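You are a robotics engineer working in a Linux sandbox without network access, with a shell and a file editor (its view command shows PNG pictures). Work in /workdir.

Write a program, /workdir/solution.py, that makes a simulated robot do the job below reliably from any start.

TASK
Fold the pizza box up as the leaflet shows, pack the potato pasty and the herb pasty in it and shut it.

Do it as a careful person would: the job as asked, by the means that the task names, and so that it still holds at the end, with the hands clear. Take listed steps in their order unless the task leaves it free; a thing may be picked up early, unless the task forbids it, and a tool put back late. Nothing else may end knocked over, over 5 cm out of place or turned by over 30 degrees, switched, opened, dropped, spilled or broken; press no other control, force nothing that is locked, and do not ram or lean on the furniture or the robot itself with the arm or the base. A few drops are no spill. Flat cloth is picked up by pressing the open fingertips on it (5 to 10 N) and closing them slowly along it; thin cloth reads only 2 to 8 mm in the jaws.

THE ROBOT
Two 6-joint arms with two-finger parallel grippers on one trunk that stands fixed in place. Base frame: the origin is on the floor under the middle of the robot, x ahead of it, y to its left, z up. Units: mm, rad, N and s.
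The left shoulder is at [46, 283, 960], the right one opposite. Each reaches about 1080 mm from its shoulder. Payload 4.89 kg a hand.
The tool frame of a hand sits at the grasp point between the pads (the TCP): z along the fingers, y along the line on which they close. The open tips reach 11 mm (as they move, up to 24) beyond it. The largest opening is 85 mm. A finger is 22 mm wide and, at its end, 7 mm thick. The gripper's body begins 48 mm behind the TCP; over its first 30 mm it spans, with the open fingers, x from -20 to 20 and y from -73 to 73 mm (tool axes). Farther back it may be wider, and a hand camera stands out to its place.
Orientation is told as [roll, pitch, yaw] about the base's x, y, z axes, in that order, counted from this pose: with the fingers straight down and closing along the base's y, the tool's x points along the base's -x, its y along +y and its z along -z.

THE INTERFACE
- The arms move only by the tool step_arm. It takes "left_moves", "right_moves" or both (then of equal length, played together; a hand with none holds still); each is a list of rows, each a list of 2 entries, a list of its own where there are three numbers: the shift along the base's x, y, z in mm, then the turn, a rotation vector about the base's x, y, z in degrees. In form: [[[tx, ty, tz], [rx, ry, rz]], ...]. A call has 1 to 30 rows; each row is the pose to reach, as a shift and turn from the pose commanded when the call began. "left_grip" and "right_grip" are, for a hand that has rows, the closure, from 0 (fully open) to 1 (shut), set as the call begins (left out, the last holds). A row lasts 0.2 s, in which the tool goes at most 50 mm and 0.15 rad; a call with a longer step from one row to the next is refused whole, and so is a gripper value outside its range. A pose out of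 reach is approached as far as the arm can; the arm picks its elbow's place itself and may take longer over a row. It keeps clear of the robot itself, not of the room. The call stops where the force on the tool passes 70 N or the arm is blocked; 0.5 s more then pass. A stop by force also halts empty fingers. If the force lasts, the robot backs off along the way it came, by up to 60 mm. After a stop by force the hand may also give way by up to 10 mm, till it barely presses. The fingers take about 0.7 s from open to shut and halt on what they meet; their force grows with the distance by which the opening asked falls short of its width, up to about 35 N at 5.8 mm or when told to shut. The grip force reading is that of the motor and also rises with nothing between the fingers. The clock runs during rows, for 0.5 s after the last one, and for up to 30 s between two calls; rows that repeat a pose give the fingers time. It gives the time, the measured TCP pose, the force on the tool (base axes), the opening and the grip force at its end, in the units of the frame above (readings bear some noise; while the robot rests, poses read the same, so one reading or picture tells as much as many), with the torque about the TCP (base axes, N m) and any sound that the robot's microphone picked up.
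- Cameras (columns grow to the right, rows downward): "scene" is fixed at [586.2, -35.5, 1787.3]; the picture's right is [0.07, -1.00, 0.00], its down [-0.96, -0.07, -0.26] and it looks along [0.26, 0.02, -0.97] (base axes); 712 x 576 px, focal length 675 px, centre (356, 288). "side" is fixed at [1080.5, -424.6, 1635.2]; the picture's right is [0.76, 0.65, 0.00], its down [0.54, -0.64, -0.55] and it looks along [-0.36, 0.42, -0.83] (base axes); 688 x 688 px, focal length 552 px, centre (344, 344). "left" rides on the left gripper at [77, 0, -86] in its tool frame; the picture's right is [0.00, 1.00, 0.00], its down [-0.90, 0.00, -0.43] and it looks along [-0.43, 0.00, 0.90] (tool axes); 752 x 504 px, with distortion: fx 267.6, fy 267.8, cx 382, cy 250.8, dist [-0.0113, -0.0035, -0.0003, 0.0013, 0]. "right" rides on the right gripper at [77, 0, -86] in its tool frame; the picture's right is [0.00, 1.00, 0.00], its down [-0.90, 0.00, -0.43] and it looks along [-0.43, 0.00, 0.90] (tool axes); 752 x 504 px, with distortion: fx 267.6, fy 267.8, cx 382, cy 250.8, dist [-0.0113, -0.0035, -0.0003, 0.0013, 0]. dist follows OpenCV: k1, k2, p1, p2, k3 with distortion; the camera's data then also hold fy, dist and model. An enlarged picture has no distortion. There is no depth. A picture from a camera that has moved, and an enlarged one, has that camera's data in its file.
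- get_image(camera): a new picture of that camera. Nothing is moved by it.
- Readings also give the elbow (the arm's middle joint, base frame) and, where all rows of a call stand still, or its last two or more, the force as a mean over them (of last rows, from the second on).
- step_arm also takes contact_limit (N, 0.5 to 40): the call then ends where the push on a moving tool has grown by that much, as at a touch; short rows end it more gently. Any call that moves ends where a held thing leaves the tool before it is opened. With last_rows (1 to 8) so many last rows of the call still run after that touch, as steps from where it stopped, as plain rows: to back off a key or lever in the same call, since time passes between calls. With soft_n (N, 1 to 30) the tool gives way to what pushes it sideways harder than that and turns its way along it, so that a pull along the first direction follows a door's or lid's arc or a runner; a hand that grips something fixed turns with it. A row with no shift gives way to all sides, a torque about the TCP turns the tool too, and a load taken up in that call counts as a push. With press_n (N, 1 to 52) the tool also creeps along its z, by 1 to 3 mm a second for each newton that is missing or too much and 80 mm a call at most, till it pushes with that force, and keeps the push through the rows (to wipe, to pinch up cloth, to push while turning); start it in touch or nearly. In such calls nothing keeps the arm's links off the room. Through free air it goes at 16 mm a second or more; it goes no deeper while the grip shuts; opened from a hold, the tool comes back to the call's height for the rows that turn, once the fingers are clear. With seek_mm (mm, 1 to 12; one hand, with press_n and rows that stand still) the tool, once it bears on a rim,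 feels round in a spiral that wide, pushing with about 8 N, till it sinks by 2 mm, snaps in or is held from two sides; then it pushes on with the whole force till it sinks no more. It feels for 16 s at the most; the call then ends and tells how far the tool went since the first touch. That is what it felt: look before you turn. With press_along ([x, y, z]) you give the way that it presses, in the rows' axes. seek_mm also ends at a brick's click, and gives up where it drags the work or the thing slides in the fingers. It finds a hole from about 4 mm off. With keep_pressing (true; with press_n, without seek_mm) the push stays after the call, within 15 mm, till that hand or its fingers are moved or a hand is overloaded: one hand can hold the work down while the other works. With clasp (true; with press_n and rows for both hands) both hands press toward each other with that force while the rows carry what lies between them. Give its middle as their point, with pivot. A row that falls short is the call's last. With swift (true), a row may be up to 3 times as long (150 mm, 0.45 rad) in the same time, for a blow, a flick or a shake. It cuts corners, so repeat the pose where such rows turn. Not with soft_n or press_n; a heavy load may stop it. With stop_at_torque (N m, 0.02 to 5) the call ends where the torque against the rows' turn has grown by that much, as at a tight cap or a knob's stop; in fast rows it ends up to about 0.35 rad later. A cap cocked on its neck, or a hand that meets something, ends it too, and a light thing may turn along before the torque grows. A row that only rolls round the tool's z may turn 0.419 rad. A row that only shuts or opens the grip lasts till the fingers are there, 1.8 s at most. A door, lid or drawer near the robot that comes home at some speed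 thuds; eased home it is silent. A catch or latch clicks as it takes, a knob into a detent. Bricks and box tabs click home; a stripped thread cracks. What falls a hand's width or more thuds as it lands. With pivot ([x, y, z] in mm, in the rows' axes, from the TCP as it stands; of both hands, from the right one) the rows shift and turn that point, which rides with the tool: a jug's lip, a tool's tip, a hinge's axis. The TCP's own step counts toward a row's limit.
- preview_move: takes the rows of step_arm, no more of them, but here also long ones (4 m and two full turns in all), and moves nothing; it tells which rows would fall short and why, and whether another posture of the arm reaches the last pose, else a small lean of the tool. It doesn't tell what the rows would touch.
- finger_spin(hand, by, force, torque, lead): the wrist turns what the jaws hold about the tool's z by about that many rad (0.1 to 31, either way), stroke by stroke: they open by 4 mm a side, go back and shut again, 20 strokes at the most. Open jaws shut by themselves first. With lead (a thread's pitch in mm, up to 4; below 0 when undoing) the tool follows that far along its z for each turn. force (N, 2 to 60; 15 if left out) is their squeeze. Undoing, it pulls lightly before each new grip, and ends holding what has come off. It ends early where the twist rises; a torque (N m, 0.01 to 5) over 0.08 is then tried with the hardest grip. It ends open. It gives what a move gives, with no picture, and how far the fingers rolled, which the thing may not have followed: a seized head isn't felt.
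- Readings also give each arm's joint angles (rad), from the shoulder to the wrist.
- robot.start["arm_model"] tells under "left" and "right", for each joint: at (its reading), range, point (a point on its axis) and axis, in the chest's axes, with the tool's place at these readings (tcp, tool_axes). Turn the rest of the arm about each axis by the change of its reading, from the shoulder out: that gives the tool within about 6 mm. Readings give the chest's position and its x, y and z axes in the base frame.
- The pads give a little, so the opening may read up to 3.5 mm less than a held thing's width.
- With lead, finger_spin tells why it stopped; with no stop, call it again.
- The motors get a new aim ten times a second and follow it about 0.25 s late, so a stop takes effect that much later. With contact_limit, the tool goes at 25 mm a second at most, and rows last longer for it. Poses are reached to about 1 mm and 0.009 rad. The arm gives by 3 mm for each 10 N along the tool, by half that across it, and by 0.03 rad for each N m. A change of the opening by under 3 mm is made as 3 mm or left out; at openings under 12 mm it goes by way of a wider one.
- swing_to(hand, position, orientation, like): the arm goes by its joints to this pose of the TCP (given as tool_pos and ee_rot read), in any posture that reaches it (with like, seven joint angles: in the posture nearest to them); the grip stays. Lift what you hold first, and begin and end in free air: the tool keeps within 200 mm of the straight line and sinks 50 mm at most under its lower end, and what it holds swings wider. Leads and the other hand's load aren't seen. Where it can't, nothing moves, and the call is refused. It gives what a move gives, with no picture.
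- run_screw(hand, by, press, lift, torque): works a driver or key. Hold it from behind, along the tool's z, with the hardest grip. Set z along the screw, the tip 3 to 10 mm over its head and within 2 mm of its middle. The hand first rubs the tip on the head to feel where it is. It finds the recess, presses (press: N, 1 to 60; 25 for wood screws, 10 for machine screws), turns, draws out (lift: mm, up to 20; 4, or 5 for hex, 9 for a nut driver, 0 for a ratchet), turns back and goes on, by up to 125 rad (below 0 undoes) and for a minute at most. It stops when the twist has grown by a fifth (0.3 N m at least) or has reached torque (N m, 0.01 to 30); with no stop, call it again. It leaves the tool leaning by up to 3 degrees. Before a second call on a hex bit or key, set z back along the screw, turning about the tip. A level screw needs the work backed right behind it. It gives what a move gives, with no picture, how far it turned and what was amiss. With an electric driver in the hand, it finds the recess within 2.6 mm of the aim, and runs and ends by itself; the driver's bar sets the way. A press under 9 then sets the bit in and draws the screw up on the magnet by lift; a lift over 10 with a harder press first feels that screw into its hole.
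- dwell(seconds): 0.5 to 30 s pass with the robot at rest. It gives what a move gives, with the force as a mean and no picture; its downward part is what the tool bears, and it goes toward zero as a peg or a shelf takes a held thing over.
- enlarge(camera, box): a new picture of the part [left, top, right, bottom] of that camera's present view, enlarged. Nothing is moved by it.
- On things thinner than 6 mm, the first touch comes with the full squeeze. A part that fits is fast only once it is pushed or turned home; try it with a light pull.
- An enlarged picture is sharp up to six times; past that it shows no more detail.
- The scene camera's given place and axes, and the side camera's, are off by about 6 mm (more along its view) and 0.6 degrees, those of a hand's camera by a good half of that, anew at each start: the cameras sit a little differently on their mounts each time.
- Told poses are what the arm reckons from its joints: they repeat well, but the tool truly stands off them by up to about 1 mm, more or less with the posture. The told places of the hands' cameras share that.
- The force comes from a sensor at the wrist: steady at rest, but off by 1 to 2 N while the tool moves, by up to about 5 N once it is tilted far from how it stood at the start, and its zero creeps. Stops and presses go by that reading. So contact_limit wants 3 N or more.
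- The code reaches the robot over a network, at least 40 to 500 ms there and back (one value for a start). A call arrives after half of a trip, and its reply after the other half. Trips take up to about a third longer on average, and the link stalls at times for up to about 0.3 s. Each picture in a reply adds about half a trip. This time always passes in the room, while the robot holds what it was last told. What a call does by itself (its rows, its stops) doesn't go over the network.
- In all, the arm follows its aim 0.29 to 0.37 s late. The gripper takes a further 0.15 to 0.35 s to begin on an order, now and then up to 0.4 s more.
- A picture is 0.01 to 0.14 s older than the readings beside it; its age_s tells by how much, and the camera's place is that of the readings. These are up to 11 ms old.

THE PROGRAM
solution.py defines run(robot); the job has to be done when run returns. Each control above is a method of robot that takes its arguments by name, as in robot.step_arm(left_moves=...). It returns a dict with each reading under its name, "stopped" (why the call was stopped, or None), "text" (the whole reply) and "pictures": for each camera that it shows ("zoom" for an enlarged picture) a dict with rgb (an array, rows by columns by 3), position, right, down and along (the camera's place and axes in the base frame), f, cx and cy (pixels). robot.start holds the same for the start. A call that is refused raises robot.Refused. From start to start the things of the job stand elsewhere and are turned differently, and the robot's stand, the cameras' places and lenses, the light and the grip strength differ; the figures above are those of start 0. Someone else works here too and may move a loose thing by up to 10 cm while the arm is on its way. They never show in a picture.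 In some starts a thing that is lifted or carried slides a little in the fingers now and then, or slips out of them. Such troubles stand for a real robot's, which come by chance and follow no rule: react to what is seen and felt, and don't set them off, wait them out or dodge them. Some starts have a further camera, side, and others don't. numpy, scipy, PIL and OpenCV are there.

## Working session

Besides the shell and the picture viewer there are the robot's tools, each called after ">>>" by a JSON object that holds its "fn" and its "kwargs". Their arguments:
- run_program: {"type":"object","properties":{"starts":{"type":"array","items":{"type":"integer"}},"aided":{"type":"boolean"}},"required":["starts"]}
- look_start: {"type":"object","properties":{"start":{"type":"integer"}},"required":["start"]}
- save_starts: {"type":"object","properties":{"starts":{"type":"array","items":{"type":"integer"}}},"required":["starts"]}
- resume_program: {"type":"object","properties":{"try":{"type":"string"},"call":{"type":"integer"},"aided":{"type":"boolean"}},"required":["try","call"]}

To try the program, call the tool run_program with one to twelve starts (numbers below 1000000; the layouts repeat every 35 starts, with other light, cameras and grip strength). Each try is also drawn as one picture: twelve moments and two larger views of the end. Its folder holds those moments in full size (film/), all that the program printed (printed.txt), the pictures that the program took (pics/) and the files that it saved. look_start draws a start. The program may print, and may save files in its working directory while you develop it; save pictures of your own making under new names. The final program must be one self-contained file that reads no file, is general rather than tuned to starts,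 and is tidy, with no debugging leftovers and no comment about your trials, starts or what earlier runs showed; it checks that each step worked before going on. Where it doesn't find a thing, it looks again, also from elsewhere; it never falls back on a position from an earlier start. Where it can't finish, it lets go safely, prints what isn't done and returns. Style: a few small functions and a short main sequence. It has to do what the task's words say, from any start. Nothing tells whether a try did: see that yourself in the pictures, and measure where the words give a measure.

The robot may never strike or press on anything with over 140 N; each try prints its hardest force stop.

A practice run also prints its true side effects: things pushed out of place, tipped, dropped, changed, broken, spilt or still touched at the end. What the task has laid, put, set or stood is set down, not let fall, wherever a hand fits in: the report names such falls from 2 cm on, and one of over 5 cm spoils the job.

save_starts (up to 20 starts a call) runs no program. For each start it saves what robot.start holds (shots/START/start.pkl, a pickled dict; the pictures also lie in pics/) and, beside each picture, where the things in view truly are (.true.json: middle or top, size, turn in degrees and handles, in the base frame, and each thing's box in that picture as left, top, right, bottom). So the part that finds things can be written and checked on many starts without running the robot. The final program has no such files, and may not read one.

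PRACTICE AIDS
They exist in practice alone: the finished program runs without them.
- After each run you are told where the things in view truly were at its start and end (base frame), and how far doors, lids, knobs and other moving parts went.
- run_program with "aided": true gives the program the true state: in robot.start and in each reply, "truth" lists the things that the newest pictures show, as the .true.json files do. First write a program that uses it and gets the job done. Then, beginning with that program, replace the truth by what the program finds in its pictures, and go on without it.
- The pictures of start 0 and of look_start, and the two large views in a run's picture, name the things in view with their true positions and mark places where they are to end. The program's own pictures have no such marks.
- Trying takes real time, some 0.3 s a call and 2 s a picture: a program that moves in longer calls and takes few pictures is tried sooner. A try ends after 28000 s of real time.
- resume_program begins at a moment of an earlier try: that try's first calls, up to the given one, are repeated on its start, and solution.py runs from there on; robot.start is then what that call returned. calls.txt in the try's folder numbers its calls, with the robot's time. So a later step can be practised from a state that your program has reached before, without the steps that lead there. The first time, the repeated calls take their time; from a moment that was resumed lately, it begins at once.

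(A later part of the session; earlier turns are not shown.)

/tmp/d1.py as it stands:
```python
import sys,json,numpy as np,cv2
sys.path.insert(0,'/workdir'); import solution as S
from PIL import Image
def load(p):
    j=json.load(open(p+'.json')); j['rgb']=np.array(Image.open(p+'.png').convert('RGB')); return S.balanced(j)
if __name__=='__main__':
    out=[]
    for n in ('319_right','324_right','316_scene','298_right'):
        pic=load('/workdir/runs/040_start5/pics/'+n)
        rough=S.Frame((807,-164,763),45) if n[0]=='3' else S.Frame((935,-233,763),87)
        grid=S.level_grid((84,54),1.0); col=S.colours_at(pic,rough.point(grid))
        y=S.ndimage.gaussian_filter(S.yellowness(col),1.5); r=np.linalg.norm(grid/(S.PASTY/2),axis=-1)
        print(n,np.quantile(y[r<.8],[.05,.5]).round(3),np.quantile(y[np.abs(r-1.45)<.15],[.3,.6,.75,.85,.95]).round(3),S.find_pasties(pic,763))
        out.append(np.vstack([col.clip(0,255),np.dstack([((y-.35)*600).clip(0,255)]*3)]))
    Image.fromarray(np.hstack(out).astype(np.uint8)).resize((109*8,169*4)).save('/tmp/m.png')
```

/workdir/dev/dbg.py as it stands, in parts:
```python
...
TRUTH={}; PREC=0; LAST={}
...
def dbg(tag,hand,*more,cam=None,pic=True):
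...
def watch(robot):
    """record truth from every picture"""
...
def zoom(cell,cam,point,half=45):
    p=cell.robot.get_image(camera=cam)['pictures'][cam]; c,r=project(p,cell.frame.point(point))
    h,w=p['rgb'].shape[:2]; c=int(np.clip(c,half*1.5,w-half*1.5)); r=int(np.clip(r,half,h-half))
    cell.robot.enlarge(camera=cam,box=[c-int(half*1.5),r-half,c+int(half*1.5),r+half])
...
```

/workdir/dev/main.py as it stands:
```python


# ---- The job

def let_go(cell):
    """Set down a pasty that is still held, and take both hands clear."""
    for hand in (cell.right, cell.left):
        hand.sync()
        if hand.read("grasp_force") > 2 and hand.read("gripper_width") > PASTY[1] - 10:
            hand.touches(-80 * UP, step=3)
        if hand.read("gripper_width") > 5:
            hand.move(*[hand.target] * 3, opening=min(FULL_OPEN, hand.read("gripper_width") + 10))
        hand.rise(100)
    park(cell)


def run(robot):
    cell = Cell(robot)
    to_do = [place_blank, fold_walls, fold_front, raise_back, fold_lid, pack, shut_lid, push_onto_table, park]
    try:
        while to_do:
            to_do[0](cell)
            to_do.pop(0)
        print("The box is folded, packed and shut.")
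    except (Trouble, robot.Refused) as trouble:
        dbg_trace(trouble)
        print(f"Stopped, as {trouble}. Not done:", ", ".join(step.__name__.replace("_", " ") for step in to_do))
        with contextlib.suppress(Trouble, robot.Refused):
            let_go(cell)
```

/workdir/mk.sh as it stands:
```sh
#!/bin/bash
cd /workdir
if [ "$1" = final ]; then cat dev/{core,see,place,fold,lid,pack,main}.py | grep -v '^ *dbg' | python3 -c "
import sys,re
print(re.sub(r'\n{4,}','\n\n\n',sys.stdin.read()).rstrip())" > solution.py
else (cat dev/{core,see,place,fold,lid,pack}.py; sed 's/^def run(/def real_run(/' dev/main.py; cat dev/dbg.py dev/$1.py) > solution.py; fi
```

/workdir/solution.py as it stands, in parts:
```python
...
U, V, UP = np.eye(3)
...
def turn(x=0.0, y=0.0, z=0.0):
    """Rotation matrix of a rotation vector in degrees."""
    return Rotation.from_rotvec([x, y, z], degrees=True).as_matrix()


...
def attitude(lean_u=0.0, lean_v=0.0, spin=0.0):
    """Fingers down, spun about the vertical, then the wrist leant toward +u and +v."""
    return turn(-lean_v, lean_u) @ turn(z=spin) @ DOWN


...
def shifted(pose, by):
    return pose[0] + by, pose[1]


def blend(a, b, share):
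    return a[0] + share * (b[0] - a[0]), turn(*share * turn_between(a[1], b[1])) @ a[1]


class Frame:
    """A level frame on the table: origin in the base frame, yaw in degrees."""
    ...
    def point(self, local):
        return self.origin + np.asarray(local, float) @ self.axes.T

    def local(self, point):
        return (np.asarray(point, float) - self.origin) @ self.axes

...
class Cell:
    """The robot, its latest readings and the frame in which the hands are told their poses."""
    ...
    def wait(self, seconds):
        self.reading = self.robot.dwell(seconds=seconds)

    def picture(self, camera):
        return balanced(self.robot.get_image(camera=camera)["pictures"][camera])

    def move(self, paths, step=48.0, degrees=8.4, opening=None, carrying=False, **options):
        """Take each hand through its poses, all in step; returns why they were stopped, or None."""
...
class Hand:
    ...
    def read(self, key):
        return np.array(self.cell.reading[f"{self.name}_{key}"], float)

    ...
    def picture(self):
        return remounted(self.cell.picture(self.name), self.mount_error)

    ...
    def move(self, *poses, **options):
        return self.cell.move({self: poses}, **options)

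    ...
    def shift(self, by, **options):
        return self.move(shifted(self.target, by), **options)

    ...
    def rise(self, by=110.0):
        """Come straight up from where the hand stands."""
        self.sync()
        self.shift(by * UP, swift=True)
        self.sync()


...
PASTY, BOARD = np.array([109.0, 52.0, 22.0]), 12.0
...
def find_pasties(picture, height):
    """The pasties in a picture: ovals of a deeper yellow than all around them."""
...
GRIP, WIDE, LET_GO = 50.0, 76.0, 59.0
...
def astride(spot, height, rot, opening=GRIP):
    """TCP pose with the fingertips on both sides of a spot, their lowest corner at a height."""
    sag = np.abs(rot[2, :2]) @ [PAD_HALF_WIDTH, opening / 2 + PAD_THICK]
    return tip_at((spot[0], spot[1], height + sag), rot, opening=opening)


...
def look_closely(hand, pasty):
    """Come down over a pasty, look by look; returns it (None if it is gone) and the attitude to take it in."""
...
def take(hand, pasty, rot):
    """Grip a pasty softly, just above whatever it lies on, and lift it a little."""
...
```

View /tmp/m.png

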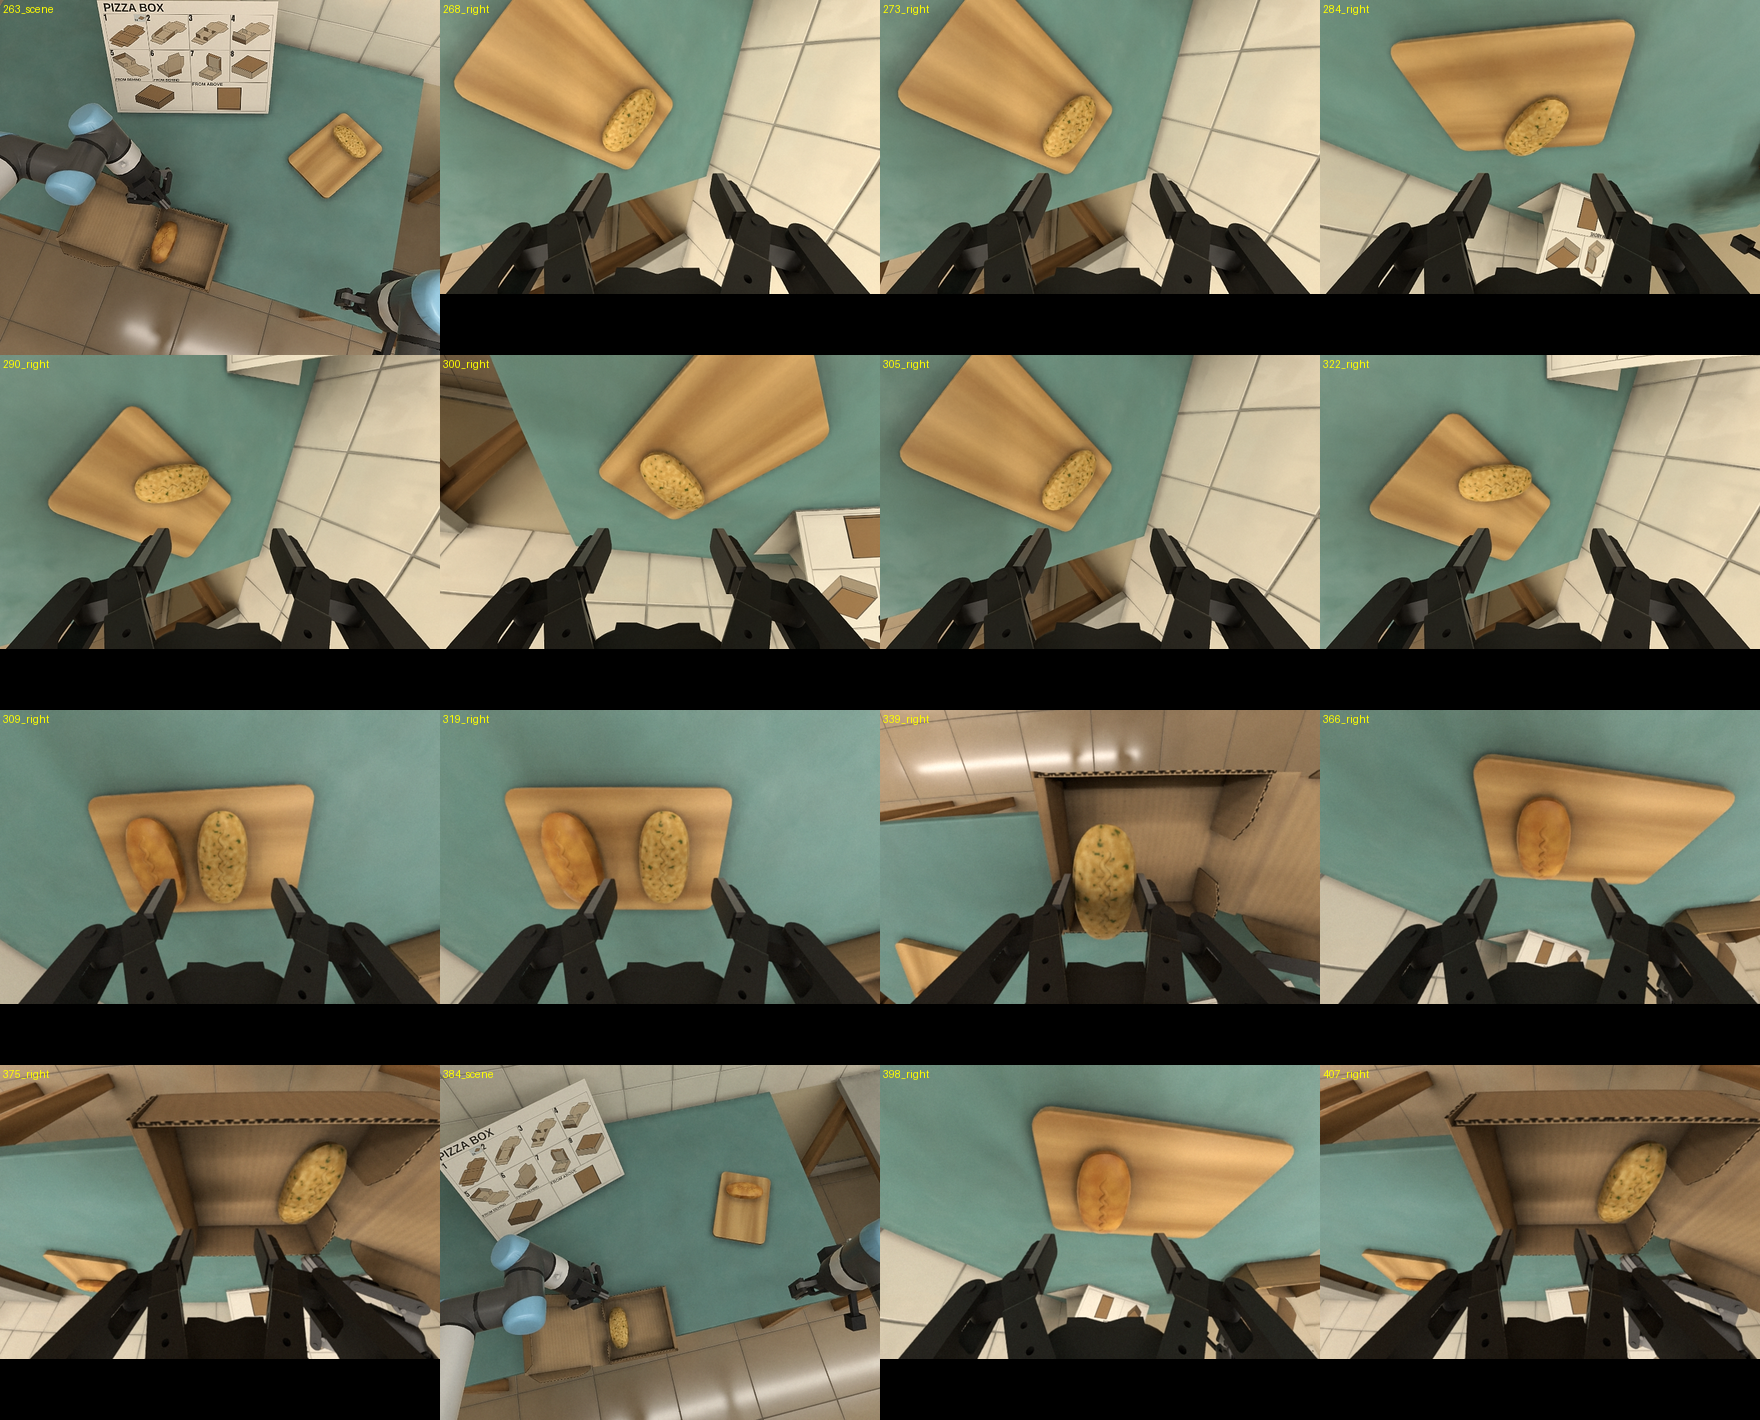

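View /tmp/m2.png

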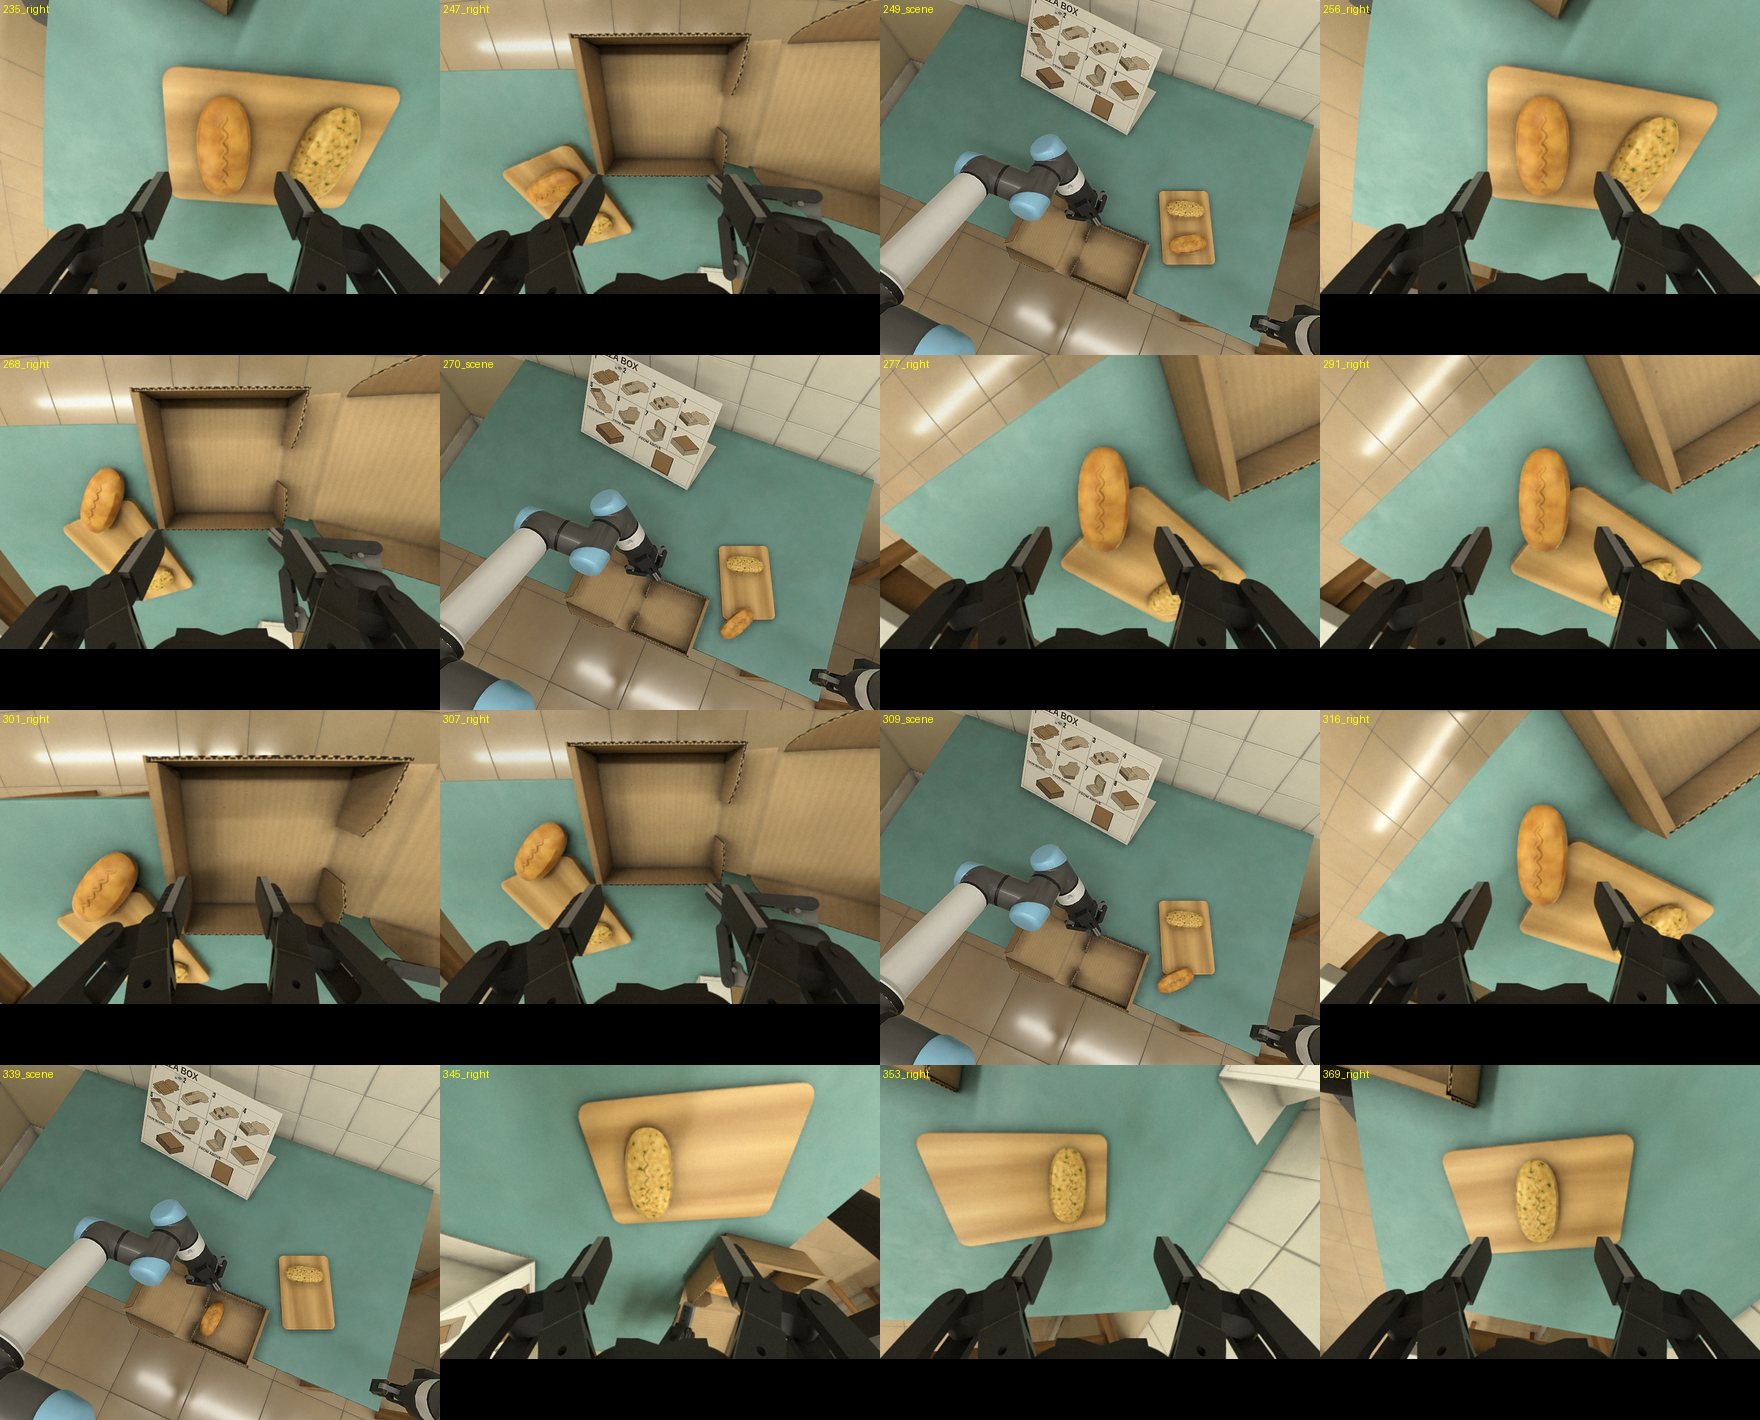

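```bash
cd /workdir && cat runs/044_start*/printed.txt | grep '^p' | cut -c1-90 | awk '{$1="";$2="";print}' | sort | awk '{printf "%s |", $0} NR%3==0{print ""}'; cat > dev/t12.py <<'E'
def main(robot):
    robot=watch(robot); cell=Cell(robot); hand=cell.right
    cell.frame=Frame((672,100,740),-2)
    pasty=Frame(cell.frame.local((990,-290,763)),73)
    global grip_softly
    for last in (50.5,50.1,49.7,49.3,48.9,48.5):
        def grip_softly(hand):
            hand.move(*[hand.target] * 3, opening=54)
            if last<50: 
                hand.move(*[hand.target] * 3, opening=50.5); hand.move(*[hand.target] * 2, opening=hand.read('gripper_width')+3)
            hand.move(*[hand.target] * 3, opening=last); dbg('gripped',hand,last,hand.read('grasp_force'),pic=False)
            cell.wait(1); print(hand.read('gripper_width'),hand.read('grasp_force'))
            return True
        p,rot=look_closely(hand,pasty); pasty=p
        ok=take(hand,p,rot); hand.picture(); t=TRUTH['potato pasty']
        print(ok,hand.read('gripper_width'),hand.read('grasp_force'),t['centre'],t['tilt'],'lean',np.degrees(np.arccos(-rot[2,2])).round())
        if last==50.5: zoom(cell,'side',p.origin)
        if t['centre'][2]>775:
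            hand.move(astride(p.origin,BOARD+8,rot),step=30,carrying=True); hand.shift(-7*UP,contact_limit=3,step=2,carrying=True)
        hand.move(*[shifted(hand.target,UP)]*3,opening=LET_GO); hand.rise(90)
E
./mk.sh t12; python3 -m py_compile solution.py
```

```text
  50.5/51.5:2.6 held 51.5:2.5 z-12 tilt0 |  50.5/51.5:3.2 held 51.5:3.4 z-12 tilt0 |  50.5/51.5:3.9 held 51.5:4.0 z-12 tilt0 |
  50.5/51.5:3.9 held 51.5:4.1 z-12 tilt0 |  50.5/51.6:1.0 49.8/51.6:5.7 held 51.6:6.6 z-12 tilt0 |  50.5/51.6:1.4 49.8/51.6:4.8 held 51.6:4.8 z-11 tilt0 |
  50.5/51.6:2.1 held 51.6:1.6 z-12 tilt0 |  50.5/51.6:2.2 held 51.6:2.6 z-12 tilt0 |  50.5/51.6:2.4 held 51.6:3.0 z-10 tilt0 |
  50.5/51.6:2.6 held 51.6:2.3 z-12 tilt0 |  50.5/51.6:2.6 held 51.6:2.6 z-11 tilt0 |  50.5/51.6:2.6 held 51.6:2.9 z-12 tilt0 |
  50.5/51.6:2.6 held 51.6:2.9 z-12 tilt0 |  50.5/51.6:2.7 held 51.6:2.2 z-12 tilt0 |  50.5/51.6:2.7 held 51.6:3.4 z-12 tilt0 |
  50.5/51.6:3.2 held 51.6:2.9 z-12 tilt0 |  50.5/51.6:3.5 held 51.6:2.9 z-12 tilt0 |  50.5/51.6:3.5 held 51.6:3.1 z-12 tilt0 |
  50.5/51.6:3.6 held 51.6:3.2 z-11 tilt0 |  50.5/52.0:1.2 49.8/52.0:4.2 held 52.0:4.8 z-13 tilt0 |  50.5/52.0:1.4 49.8/51.6:5.5 held 51.6:6.7 z-12 tilt0 |
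  50.5/52.0:2.3 held 52.0:2.8 z-12 tilt0 |  50.5/52.0:2.4 held 52.0:2.1 z-12 tilt0 |  50.5/52.0:2.7 held 51.6:3.3 z-12 tilt0 |
  50.5/52.0:2.8 held 52.0:3.2 z-12 tilt0 |  50.5/52.0:2.8 held 52.0:3.4 z-13 tilt0 |  50.5/52.0:2.9 held 52.0:3.1 z-12 tilt0 |
  50.5/52.0:3.1 held 52.0:2.7 z-13 tilt0 |  50.5/52.0:3.3 held 52.0:3.3 z-12 tilt0 |
```

>>> {"fn": "resume_program", "kwargs": {"try": "046_start78", "call": 313, "aided": true}}

```text
start 78: the program ran to its end; ended at 883 s after 162 calls; force stops 0; side effects: pastybox right side is still touched; picture: runs/047_start78/film.png
truly, at the start (base frame, mm): pizza box middle [769.0, -17.0, 741.0], turned -29.0 degrees; potato pasty middle [994.0, -292.0, 763.0], turned 71.0 degrees; pizza box inside top [770.0, -15.0, 743.0], turned -29.0 degrees; herb pasty middle [902.0, -251.0, 763.0], turned 62.0 degrees; pizza box left back ear middle [731.0, 132.0, 741.0], turned to 0.0 degrees (shut 90.0, open 0.0); pizza box inner wall middle [688.0, -162.0, 741.0], turned to 0.0 degrees (shut 90.0, open 0.0); pizza box left side middle [676.0, 35.0, 741.0], turned to 0.0 degrees (shut 90.0, open 0.0); pizza box wall top middle [701.0, -138.0, 741.0], turned to -0.0 degrees (shut 90.0, open 0.0); pizza box left lid wing middle [793.0, 223.0, 741.0], turned to 0.0 degrees (shut 90.0, open 0.0); pizza box right front ear middle [807.0, -166.0, 741.0], turned to -0.0 degrees (shut 90.0, open 0.0); pizza box front wall middle [715.0, -114.0, 741.0], turned to -0.0 degrees (shut 90.0, open 0.0); pizza box left front ear middle [622.0, -63.0, 741.0], turned to -0.0 degrees (shut 90.0, open 0.0); pizza box back wall middle [823.0, 81.0, 741.0], turned to -0.0 degrees (shut 90.0, open 0.0); cooling board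 middle [948.0, -272.0, 746.0], turned 66.0 degrees; pizza box lid middle [875.0, 173.0, 741.0], turned to 0.0 degrees (shut 90.0, open 0.0)
truly, at the end (base frame, mm): pizza box middle [676.0, 101.0, 742.0], turned -2.0 degrees; potato pasty middle [988.0, -288.0, 763.0], turned 73.0 degrees; pizza box inside top [676.0, 103.0, 743.0], turned -2.0 degrees; herb pasty middle [684.0, 152.0, 754.0], turned -4.0 degrees; pizza box right back ear middle [733.0, 181.0, 765.0], turned to 91.9 degrees (shut 90.0, open 0.0); pizza box right side middle [757.0, 98.0, 766.0], turned to 91.1 degrees (shut 90.0, open 0.0); pizza box back wall middle [680.0, 208.0, 755.0], turned to 32.5 degrees (shut 90.0, open 0.0); pizza box right lid wing middle [771.0, 289.0, 826.0], turned to 56.9 degrees (shut 90.0, open 0.0); cooling board middle [948.0, -272.0, 746.0], turned 66.0 degrees; pizza box lid middle [684.0, 298.0, 811.0], turned to -0.6 degrees (shut 90.0, open 0.0); pizza box left back ear middle [626.0, 186.0, 765.0], turned to 91.4 degrees (shut 90.0, open 0.0); pizza box right front ear middle [724.0, 16.0, 765.0], turned to 89.6 degrees (shut 90.0, open 0.0); pizza box wall top middle [673.0, 18.0, 790.0], turned to 93.1 degrees (shut 90.0, open 0.0); pizza box inner wall middle [673.0, 21.0, 766.0], turned to 86.1 degrees (shut 90.0, open 0.0); pizza box left side middle [595.0, 104.0, 766.0], turned to 91.1 degrees (shut 90.0, open 0.0); pizza box front wall middle [673.0, 14.0, 766.0], turned to 89.4 degrees (shut 90.0, open 0.0)
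truly, parts that move: pizza box left back ear turns from 90 (shut) to 0 (open) degrees: 0 at the start, -4.8 to 159 on the way, 91.4 at the end; pizza box inner wall turns from 90 (shut) to 0 (open) degrees: 0 at the start, 0 to 120.3 on the way, 86.1 at the end; pizza box left side turns from 90 (shut) to 0 (open) degrees: 0 at the start, 0 to 136.8 on the way, 91.1 at the end; pizza box wall top turns from 90 (shut) to 0 (open) degrees: -0 at the start, -0 to 97.8 on the way, 93.1 at the end; pizza box left lid wing turns from 90 (shut) to 0 (open) degrees: 0 at the start, 0 to 98 on the way, 56.3 at the end; pizza box right front ear turns from 90 (shut) to 0 (open) degrees: -0 at the start, -2.8 to 158.6 on the way, 89.6 at the end; pizza box front wall turns from 90 (shut) to 0 (open) degrees: -0 at the start, -0 to 91.7 on the way, 89.4 at the end; pizza box left front ear turns from 90 (shut) to 0 (open) degrees: -0 at the start, -4.8 to 158.4 on the way, 89.6 at the end
698s see  [ 333 -384] 72 (p err [ 4 -1  0] 1)
703s see  [ 332 -384] 73 (p err [ 5 -1  0] 2)
708s felt: e=[-0.  -0.2  0. ] F=[1.5 1.3 1.4] w=76.0  11.7
713s gripped: e=[ 0.8 -0.9  0.1] F=[1.3 1.4 1. ] w=51.2  50.5 0.0
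51.2 0.0
True 51.2 0.1 [993.0, -292.0, 763.0] 0 lean 24.0
726s see  [ 333 -384] 73 (p err [4 0 0] 2)
730s see  [ 332 -384] 73 (p err [ 5 -1  0] 2)
736s felt: e=[-0.1  0.5  0. ] F=[1.2 1.1 2. ] w=76.0  11.8
742s gripped: e=[-0.7 -0.   0.4] F=[1.2 1.5 1.7] w=50.8  50.1 1.6
50.8 1.6
True 50.0 0.0 [992.0, -291.0, 763.0] 0 lean 24.0
753s see  [ 332 -383] 73 (p err [4 0 0] 1)
757s see  [ 331 -383] 73 (p err [ 5 -1  0] 1)
763s felt: e=[0.2 0.1 0. ] F=[0.9 1.1 1.2] w=76.5  11.6
771s gripped: e=[ 0.3  0.5 -0. ] F=[0.9 1.2 1.1] w=51.5  49.7 3.1
51.5 3.3
  775s EXTRA None stopped in row 3 (right hand): the held thing left the tool; the commanded pose is now the measured one
False 76.5 0.0 [991.0, -290.0, 763.0] 0 lean 24.0
785s see  [ 330 -383] 73 (p err [5 0 0] 1)
790s see  [ 330 -383] 73 (p err [ 5 -1  0] 1)
796s felt: e=[-0.2 -0.3  0. ] F=[1.4 1.  1.4] w=76.5  11.8
804s gripped: e=[-0.4 -0.6 -0.2] F=[0.7 1.9 1.3] w=51.2  49.3 5.6
51.2 5.7
True 51.2 5.5 [990.0, -290.0, 791.0] 0 lean 24.0
  810s EXTRA None stopped in row 1 (right hand): the held thing left the tool; the commanded pose is now the measured one
819s see  [ 329 -382] 74 (p err [ 5 -1  0] 1)
823s see  [ 328 -382] 74 (p err [ 6 -1  0] 1)
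829s felt: e=[ 0.6 -0.5  0. ] F=[1.2 1.6 1.4] w=76.0  11.7
839s gripped: e=[0.8 0.4 0.4] F=[1.2 1.9 1.1] w=51.2  48.9 4.0
51.2 3.7
  842s EXTRA None stopped in row 4 (right hand): the held thing left the tool; the commanded pose is now the measured one
False 76.5 0.1 [989.0, -289.0, 763.0] 0 lean 24.0
853s see  [ 328 -382] 74 (p err [5 0 0] 1)
857s see  [ 328 -382] 74 (p err [ 5 -1  0] 1)
863s felt: e=[-0.2 -0.3  0. ] F=[1.  1.7 1.9] w=76.5  11.6
872s gripped: e=[-0.4  0.   0.3] F=[1.6 1.6 1.6] w=51.2  48.5 7.2
51.2 7.1
True 51.2 7.0 [988.0, -289.0, 791.0] 0 lean 24.0
```

```bash
cd /workdir; cat > /tmp/d3.py <<'E'
import sys,glob; sys.path.insert(0,'/workdir'); sys.path.insert(0,'/tmp')
from d1 import load
from solution import *
np.set_printoptions(precision=1,suppress=True,linewidth=200)
for n in '241 273 284 290 300 305 317 322 333'.split():
    p=load(f'/workdir/runs/046_start45/pics/{n}_right')
    for f in find_pasties(p,763):
        a=f.origin[:2]-[60,-420]; print(n,f.origin[:2],round(f.yaw),'dist',round(np.linalg.norm(a)),'off radial',round((f.yaw-np.degrees(np.arctan2(a[1],a[0]))+90)%180-90))
import json
for s in range(20):
    T={}
    for j in glob.glob(f'/workdir/shots/{s}/pics/*.true.json'):
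        d=json.load(open(j)); d=d if isinstance(d,list) else d.get('things',d)
        for t in d: T[t['name']]=t
    o=''
    for n in('potato pasty','herb pasty'):
        if n in T:
            a=np.array(T[n]['centre'][:2])-[60,-420]; o+=f" {n[0]} {np.linalg.norm(a):.0f}/{(T[n]['yaw']-np.degrees(np.arctan2(a[1],a[0]))+90)%180-90:.0f}"
    print(s,o,end=' |')
print(T['potato pasty'])
E
python3 /tmp/d3.py; cat dev/mock.py; ls runs/047_start78/pics | grep zoom
```

```text
241 [ 999.2 -175.6] 63 dist 971 off radial 49
241 [1086.2 -231.6] 48 dist 1043 off radial 38
273 [1078.2 -229.7] 53 dist 1036 off radial 43
284 [1046.7 -170.4] 17 dist 1018 off radial 3
290 [1040.6 -170.1] 12 dist 1012 off radial -2
300 [1081.7 -223.1] 48 dist 1040 off radial 37
305 [1076.9 -222.3] 51 dist 1036 off radial 40
317 [1050.1 -162. ] 14 dist 1023 off radial -1
322 [1043.9 -162.2] 8 dist 1017 off radial -6
333 [1082.2 -218.1] 46 dist 1042 off radial 35
0  p 829/62 h 915/57 |1  p 784/16 h 772/-0 |2  p 831/41 h 775/26 |3  p 881/-84 h 780/87 |4  p 966/-69 h 870/-76 |5  p 895/75 h 801/64 |6  p 898/62 h 814/50 |7  p 980/-79 h 882/-87 |8  p 943/63 h 859/51 |9  p 761/-26 h 715/-28 |10  p 969/47 h 1039/42 |11  p 837/-7 h 822/-10 |12  p 849/87 h 750/77 |13  p 783/-35 h 724/-37 |14  p 800/-85 h 901/86 |15  p 827/-86 h 927/85 |16  p 782/27 h 824/24 |17  p 716/-53 h 802/-65 |18  p 851/24 h 888/21 |19  p 848/34 h 803/19 |{'name': 'potato pasty', 'centre': [868.0, -164.0, 763.0], 'size': [109.0, 52.0, 22.0], 'yaw': 52.0, 'tilt': 0, 'foot_top_z': [752.0, 773.0], 'box': [83, 349, 144, 381]}
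"""kinematic mock: python3 dev/mock.py x0 y0 [x0 y0 ...]; calls solution.mock_run(robot, frame)"""
import sys,pickle,numpy as np,traceback,importlib.util
from scipy.spatial.transform import Rotation as Rot
from scipy.spatial import cKDTree
import os; DEPTH=int(os.environ.get('D',2))
R0=np.diag([-1.,1,-1]); ST=pickle.load(open('/workdir/shots/0/start.pkl','rb'))
def rod(a,t):
    K=np.array([[0,-a[2],a[1]],[a[2],0,-a[0]],[-a[1],a[0],0]]); return np.eye(3)+np.sin(t)*K+(1-np.cos(t))*K@K
class Arm:
    def __init__(s,h):
        m=ST['arm_model'][h]; k=[0,1,3,4,5,6]
        s.q0=np.array(m['at'])[k]; s.P=np.array(m['point'])[k]+[0,0,960]; s.A=np.array(m['axis'])[k]; s.A/=np.linalg.norm(s.A,axis=1)[:,None]
        s.rng=np.array(m['range'])[k]; s.t=np.array(m['tcp'])+[0,0,960]; s.R=Rot.from_matrix(np.array(m['tool_axes']).T).as_matrix(); s.q=s.q0.copy(); s.w=85.
        s.p,s.Q,_,_=s.fk(s.q)
    def fk(s,q):
        R=np.eye(3); t=np.zeros(3); P=[];A=[]
        for i in range(6):
            P.append(R@s.P[i]+t); A.append(R@s.A[i]); r=rod(s.A[i],q[i]-s.q0[i]); t=t+R@(s.P[i]-r@s.P[i]); R=R@r
        return R@s.t+t,R@s.R,np.array(P),np.array(A)
    def ik(s,p,Q):
        q=s.q.copy()
        for _ in range(40):
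            t,R,P,A=s.fk(q); e=np.r_[(p-t)/300,Rot.from_matrix(Q@R.T).as_rotvec()]
            if np.abs(e).max()<1e-4: break
            J=np.vstack([np.cross(A,t-P).T/300,A.T]); d=np.linalg.solve(J.T@J+1e-4*np.eye(6),J.T@e); q=np.clip(q+d*min(1,.3/np.abs(d).max()),s.rng[:,0],s.rng[:,1])
        s.q=q; s.p,s.Q=p,Q; return np.abs(e).max()*300
    def spheres(s):
        t,R,P,A=s.fk(s.q); h=s.w/2; d=24.2-57+np.sqrt(57.2**2-(h-5.5)**2); L=[]
        for g in(1,-1):
            for x in(-7,0,7):
                for z in(4,12): L.append((x,g*(h+3.7),d-z,4))
                for z in(24,34): L.append((x,g*(h+7),d-z,7))
            for k in(0,.5,1):
                for x in(-8,8): L.append((x,g*((h+24)*(1-k)+(55+h/6)*k),(d-52)*(1-k)+(-66-h/2)*k,9))
        L+=[(0,0,-68,20),(0,0,-105,38),(0,0,-140,40),(0,0,-180,42),(0,0,-215,45),(0,0,-255,48),(80,10,-97,20),(80,-10,-97,20),(55,0,-110,14)]
        L=np.array(L,float); S=[np.c_[L[:,:3]@R.T+t,L[:,3]]]
        w2=P[4]; w1=P[3]; ax=A[3]*np.sign(A[3]@(w1-w2))
        for a,b,r in((P[5],w2,45),(w2-A[4]*45,w2+A[4]*45,45),(w2,w1+ax*15,45),(w1,P[2]+ax*((w1-P[2])@ax),42)):
            S.append(np.array([[*(a+(b-a)*k),r] for k in np.linspace(0,1,int(np.linalg.norm(b-a)/25)+2)]))
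        return np.vstack(S)
class Robot:
    class Refused(Exception): pass
    def __init__(s): s.a={h:Arm(h) for h in('left','right')}; s.t=0; s.log={}; s.start=s.reply()
    def reply(s,stopped=None):
        r={'t':s.t,'stopped':stopped,'text':'','pictures':{},'arm_model':ST['arm_model'],'chest position':[0,0,960.],'chest axes':np.eye(3).tolist()}
        for h,a in s.a.items():
            r.update({h+'_tool_pos':a.p,h+'_ee_rot':Rot.from_matrix(a.Q@R0.T).as_euler('xyz'),h+"_wrist_force":np.random.randn(3)*30,h+'_gripper_width':a.w,h+'_grasp_force':0,h+'_joint angles':np.insert(a.q,2,0)})
        return r
    def dwell(s,seconds): s.t+=seconds; return s.reply()
    def get_image(s,camera): return s.reply()
    def step_arm(s,**k):
        st=[f for f in traceback.extract_stack() if f.filename.endswith('solution.py')]
        st=[f for f in st if f.name not in('move','travel','shift','feel','rise','pin','<module>')][:DEPTH]
        key=' '.join(str(f.lineno) for f in st)+' '+((st[-1].line or '')[:50] if st else '')
        g=s.log.setdefault(key,dict(err=0,elbow=9,lim=9,gap=999,low=999,w2=9,t=0)); t0=s.t; stop=None
        hs=[h for h in s.a if h+'_moves' in k]; base={h:(s.a[h].p,s.a[h].Q) for h in hs}; n=len(k[hs[0]+'_moves']); assert n<=30
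        if 'contact_limit' in k: n=max(1,n//2); stop='stopped'
        for i in range(n):
            for h in hs:
                a=s.a[h]
                if h+'_grip' in k: a.w=85*(1-k[h+'_grip'])
                d,r=k[h+'_moves'][i]; p=base[h][0]+d; Q=Rot.from_rotvec(r,degrees=True).as_matrix()@base[h][1]; f=3 if k.get('swift') else 1
                assert np.linalg.norm(p-a.p)<=50*f and Rot.from_matrix(Q@a.Q.T).magnitude()<=.15*f
                g['err']=max(g['err'],a.ik(p,Q),100*(a.q[2]>2.74)*a.q[2]); g['elbow']=min(g['elbow'],a.q[2]); g['w2']=min(g['w2'],abs(np.sin(a.q[4])))
                g['lim']=min(g['lim'],np.minimum(a.q-a.rng[:,0],a.rng[:,1]-a.q)[[0,1,3,4,5]].min())
            A,B=s.a['left'].spheres(),s.a['right'].spheres()
            g['gap']=min(g['gap'],(np.linalg.norm(A[:,None,:3]-B[None,:,:3],axis=2)-A[:,None,3]-B[None,:,3]).min())
            for h in hs: S=(A if h=='left' else B)[24+12:]; g['low']=min(g['low'],(S[:,2]-S[:,3]).min()-740)
            s.t+=.2
        s.t+=.8; g['t']+=s.t-t0; return s.reply(stop)
if __name__=='__main__':
    sp=importlib.util.spec_from_file_location('solution','/workdir/solution.py'); S=importlib.util.module_from_spec(sp); sp.loader.exec_module(S)
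    S.dbg=lambda *a,**k:None; S.check=lambda *a,**k:None
    v=list(map(float,sys.argv[1:])); logs=[]
    for x,y in zip(v[::2],v[1::2]):
        r=Robot(); S.true_frame=lambda c:S.Frame([x,y,740],0); S.mock_run(r); logs.append(r.log)
    for k in logs[0]:
        print(f"{k[:60]:60}",' | '.join((f"ERR{g['err']:.0f} " if g['err']>.5 else '')+f"el{g['elbow']:.2f} lim{g['lim']:.1f} s{g['w2']:.1f} gap{g['gap']:.0f} low{g['low']:.0f}" for g in (l[k] for l in logs)),f"{logs[0][k]['t']:.0f}s")
386_zoom.json
386_zoom.png
```

```bash
cd /workdir && cat > /tmp/d4.py <<'E'
import sys; sys.path.insert(0,'/workdir'); sys.path.insert(0,'/workdir/dev')
import numpy as np, mock
from solution import *
a=mock.Arm('right'); q0=a.q.copy()
def limit(rot,h,opening):
    a.q=q0.copy(); best=None
    for d in np.arange(700,1200,5.):
        p,R=astride(np.array([60+d*np.cos(.2),-420+d*np.sin(.2)]),740+h,turn(z=np.degrees(.2))@rot,opening)
        if d==700:
            for k in np.linspace(0,1,12): a.ik(*blend((a.fk(q0)[0],a.fk(q0)[1]),(p,R),k))
        if a.ik(p,R)>.5 or a.q[2]<.2: return best
        best=int(d)
for off in (0,30,45,60,80):
    print('off',off,'along',[(l,limit(turn(z=off)@attitude(-l),12,50),limit(turn(z=off)@attitude(-l),100,50)) for l in (0,12,24,33,42,50)])
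for off in (0,30,45):
    print('hook off',off,[(l,limit(turn(z=off)@attitude(-l,0,-160),15,0),limit(turn(z=off)@attitude(-l,0,180),50,0)) for l in (20,30,40,50,58)])
E
python3 /tmp/d4.py; cat > dev/t12.py <<'E'
def main(robot):
    robot=watch(robot); cell=Cell(robot); hand=cell.right
    cell.frame=Frame((672,100,740),-2)
    pasty=Frame(cell.frame.local((990,-290,763)),73)
    global grip_softly,dbg_pasties
    dbg_pasties=lambda *a:None
    for off,last in ((6,49.7),(12,49.7),(18,49.7),(12,50.1),(12,48),(12,47.2)):
        def grip_softly(hand):
            hand.move(*[hand.target] * 3, opening=54)
            hand.move(*[hand.target] * 3, opening=50.5); hand.move(*[hand.target] * 2, opening=hand.read('gripper_width')+3)
            hand.move(*[hand.target] * 3, opening=last,carrying=True); cell.wait(1); print(off,last,hand.read('gripper_width'),hand.read('grasp_force'))
            return True
        p,rot=look_closely(hand,pasty); pasty=p
        ok=take(hand,Frame(p.point((off,0,0)),p.yaw),rot); cell.wait(1); hand.picture(); t=TRUTH['potato pasty']
        print(ok,hand.read('gripper_width'),hand.read('grasp_force'),t['centre'],'tilt',t['tilt'],hand.force)
        if last==48: zoom(cell,'side',p.origin+30*UP,30)
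        if t['centre'][2]>775:
            hand.move(astride(p.point((off,0,0)),BOARD+8,rot),step=30,carrying=True); hand.shift(-7*UP,contact_limit=3,step=2,carrying=True)
        hand.move(*[shifted(hand.target,UP)]*3,opening=LET_GO,carrying=True); hand.rise(90)
E
./mk.sh t12; python3 -m py_compile solution.py
```

```text
off 0 along [(0, 920, 910), (12, 970, 965), (24, 1020, 1015), (33, 1045, 1045), (42, 1070, 1070), (50, 1080, 1085)]
off 30 along [(0, 920, 910), (12, 965, 955), (24, 1005, 1000), (33, 1030, 1030), (42, 1050, 1050), (50, 1060, 1065)]
off 45 along [(0, 920, 910), (12, 955, 945), (24, 990, 985), (33, 1010, 1005), (42, 1025, 1025), (50, 1035, 1040)]
off 60 along [(0, 920, 910), (12, 945, 935), (24, 970, 960), (33, 980, 975), (42, 995, 990), (50, 1000, 1000)]
off 80 along [(0, 920, 910), (12, 925, 915), (24, 930, 920), (33, 935, 925), (42, 935, 925), (50, 930, 925)]
hook off 0 [(20, 1005, 1005), (30, 1040, 1040), (40, 1065, 1070), (50, 1085, 1085), (58, 1090, 1065)]
hook off 30 [(20, 995, 990), (30, 1025, 1025), (40, 1050, 1050), (50, 1065, 1065), (58, 1065, 1070)]
hook off 45 [(20, 980, 980), (30, 1005, 1005), (40, 1025, 1025), (50, 1040, 1040), (58, 1040, 1045)]
```

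>>> {"fn": "resume_program", "kwargs": {"try": "046_start78", "call": 313, "aided": true}}

```text
start 78: the program ran to its end; ended at 909 s after 176 calls; force stops 0; side effects: pastybox right side is still touched; picture: runs/048_start78/film.png
truly, at the start (base frame, mm): pizza box middle [769.0, -17.0, 741.0], turned -29.0 degrees; potato pasty middle [994.0, -292.0, 763.0], turned 71.0 degrees; pizza box inside top [770.0, -15.0, 743.0], turned -29.0 degrees; herb pasty middle [902.0, -251.0, 763.0], turned 62.0 degrees; pizza box left back ear middle [731.0, 132.0, 741.0], turned to 0.0 degrees (shut 90.0, open 0.0); pizza box inner wall middle [688.0, -162.0, 741.0], turned to 0.0 degrees (shut 90.0, open 0.0); pizza box left side middle [676.0, 35.0, 741.0], turned to 0.0 degrees (shut 90.0, open 0.0); pizza box wall top middle [701.0, -138.0, 741.0], turned to -0.0 degrees (shut 90.0, open 0.0); pizza box left lid wing middle [793.0, 223.0, 741.0], turned to 0.0 degrees (shut 90.0, open 0.0); pizza box right front ear middle [807.0, -166.0, 741.0], turned to -0.0 degrees (shut 90.0, open 0.0); pizza box front wall middle [715.0, -114.0, 741.0], turned to -0.0 degrees (shut 90.0, open 0.0); pizza box left front ear middle [622.0, -63.0, 741.0], turned to -0.0 degrees (shut 90.0, open 0.0); pizza box back wall middle [823.0, 81.0, 741.0], turned to -0.0 degrees (shut 90.0, open 0.0); cooling board middle [948.0, -272.0, 746.0], turned 66.0 degrees; pizza box lid middle [875.0, 173.0, 741.0], turned to 0.0 degrees (shut 90.0, open 0.0)
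truly, at the end (base frame, mm): pizza box middle [676.0, 101.0, 742.0], turned -2.0 degrees; potato pasty middle [988.0, -292.0, 763.0], turned 71.0 degrees; pizza box inside top [676.0, 103.0, 743.0], turned -2.0 degrees; herb pasty middle [684.0, 152.0, 754.0], turned -4.0 degrees; pizza box right back ear middle [733.0, 181.0, 765.0], turned to 91.9 degrees (shut 90.0, open 0.0); pizza box right side middle [757.0, 98.0, 766.0], turned to 91.1 degrees (shut 90.0, open 0.0); pizza box back wall middle [680.0, 208.0, 755.0], turned to 32.5 degrees (shut 90.0, open 0.0); pizza box right lid wing middle [771.0, 289.0, 826.0], turned to 56.9 degrees (shut 90.0, open 0.0); cooling board middle [948.0, -272.0, 746.0], turned 66.0 degrees; pizza box lid middle [684.0, 298.0, 811.0], turned to -0.6 degrees (shut 90.0, open 0.0); pizza box left back ear middle [626.0, 186.0, 765.0], turned to 91.4 degrees (shut 90.0, open 0.0); pizza box wall top middle [672.0, 17.0, 790.0], turned to 93.1 degrees (shut 90.0, open 0.0); pizza box inner wall middle [673.0, 21.0, 766.0], turned to 86.1 degrees (shut 90.0, open 0.0); pizza box left side middle [595.0, 104.0, 766.0], turned to 91.1 degrees (shut 90.0, open 0.0); pizza box front wall middle [672.0, 14.0, 766.0], turned to 89.4 degrees (shut 90.0, open 0.0); pizza box lid flap middle [686.0, 354.0, 869.0], turned to 99.1 degrees (shut 90.0, open 0.0)
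truly, parts that move: pizza box left back ear turns from 90 (shut) to 0 (open) degrees: 0 at the start, 0 to 91.5 on the way, 91.4 at the end; pizza box inner wall turns from 90 (shut) to 0 (open) degrees: 0 at the start, 0 to 86.1 on the way, 86.1 at the end; pizza box left side turns from 90 (shut) to 0 (open) degrees: 0 at the start, 0 to 91.2 on the way, 91.1 at the end; pizza box wall top turns from 90 (shut) to 0 (open) degrees: -0 at the start, -0 to 93.2 on the way, 93.1 at the end; pizza box left lid wing turns from 90 (shut) to 0 (open) degrees: 0 at the start, 0 to 0 on the way, 0 at the end; pizza box right front ear turns from 90 (shut) to 0 (open) degrees: -0 at the start, -0 to -0 on the way, -0 at the end; pizza box front wall turns from 90 (shut) to 0 (open) degrees: -0 at the start, -0 to 89.4 on the way, 89.4 at the end; pizza box left front ear turns from 90 (shut) to 0 (open) degrees: -0 at the start, -0 to -0 on the way, -0 at the end
709s felt: e=[-0.4 -0.3  0. ] F=[1.3 1.2 1.7] w=76.5  11.5
6 49.7 52.0 4.4
True 52.0 4.9 [993.0, -292.0, 792.0] tilt 0 [ 1.1  1.4 -0.1]
744s felt: e=[ 0.  -0.1  0. ] F=[1.  1.  1.4] w=76.5  11.4
12 49.7 52.0 5.0
True 52.0 5.3 [992.0, -291.0, 791.0] tilt 0 [ 1.3  1.4 -0.2]
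780s felt: e=[-0.5 -0.2  0. ] F=[1.9 1.3 1.5] w=76.5  11.5
18 49.7 51.5 4.3
True 51.5 4.5 [990.0, -291.0, 791.0] tilt 0 [ 1.2  1.5 -0.1]
815s felt: e=[ 0.2 -0.5  0. ] F=[1.4 1.9 3.1] w=76.5  11.7
12 50.1 52.0 2.4
True 52.0 2.5 [989.0, -291.0, 791.0] tilt 0 [1.1 1.8 0. ]
850s felt: e=[ 0.5 -0.8  0. ] F=[1.2 1.6 1.4] w=76.5  11.7
12 48 52.0 7.4
True 52.0 7.5 [989.0, -291.0, 791.0] tilt 0 [ 1.1  1.8 -0.4]
886s felt: e=[0.3 0.1 0. ] F=[1.2 1.  2. ] w=76.0  11.8
12 47.2 52.0 9.9
True 52.0 10.6 [987.0, -291.0, 791.0] tilt 0 [ 1.4  1.7 -0.2]
```

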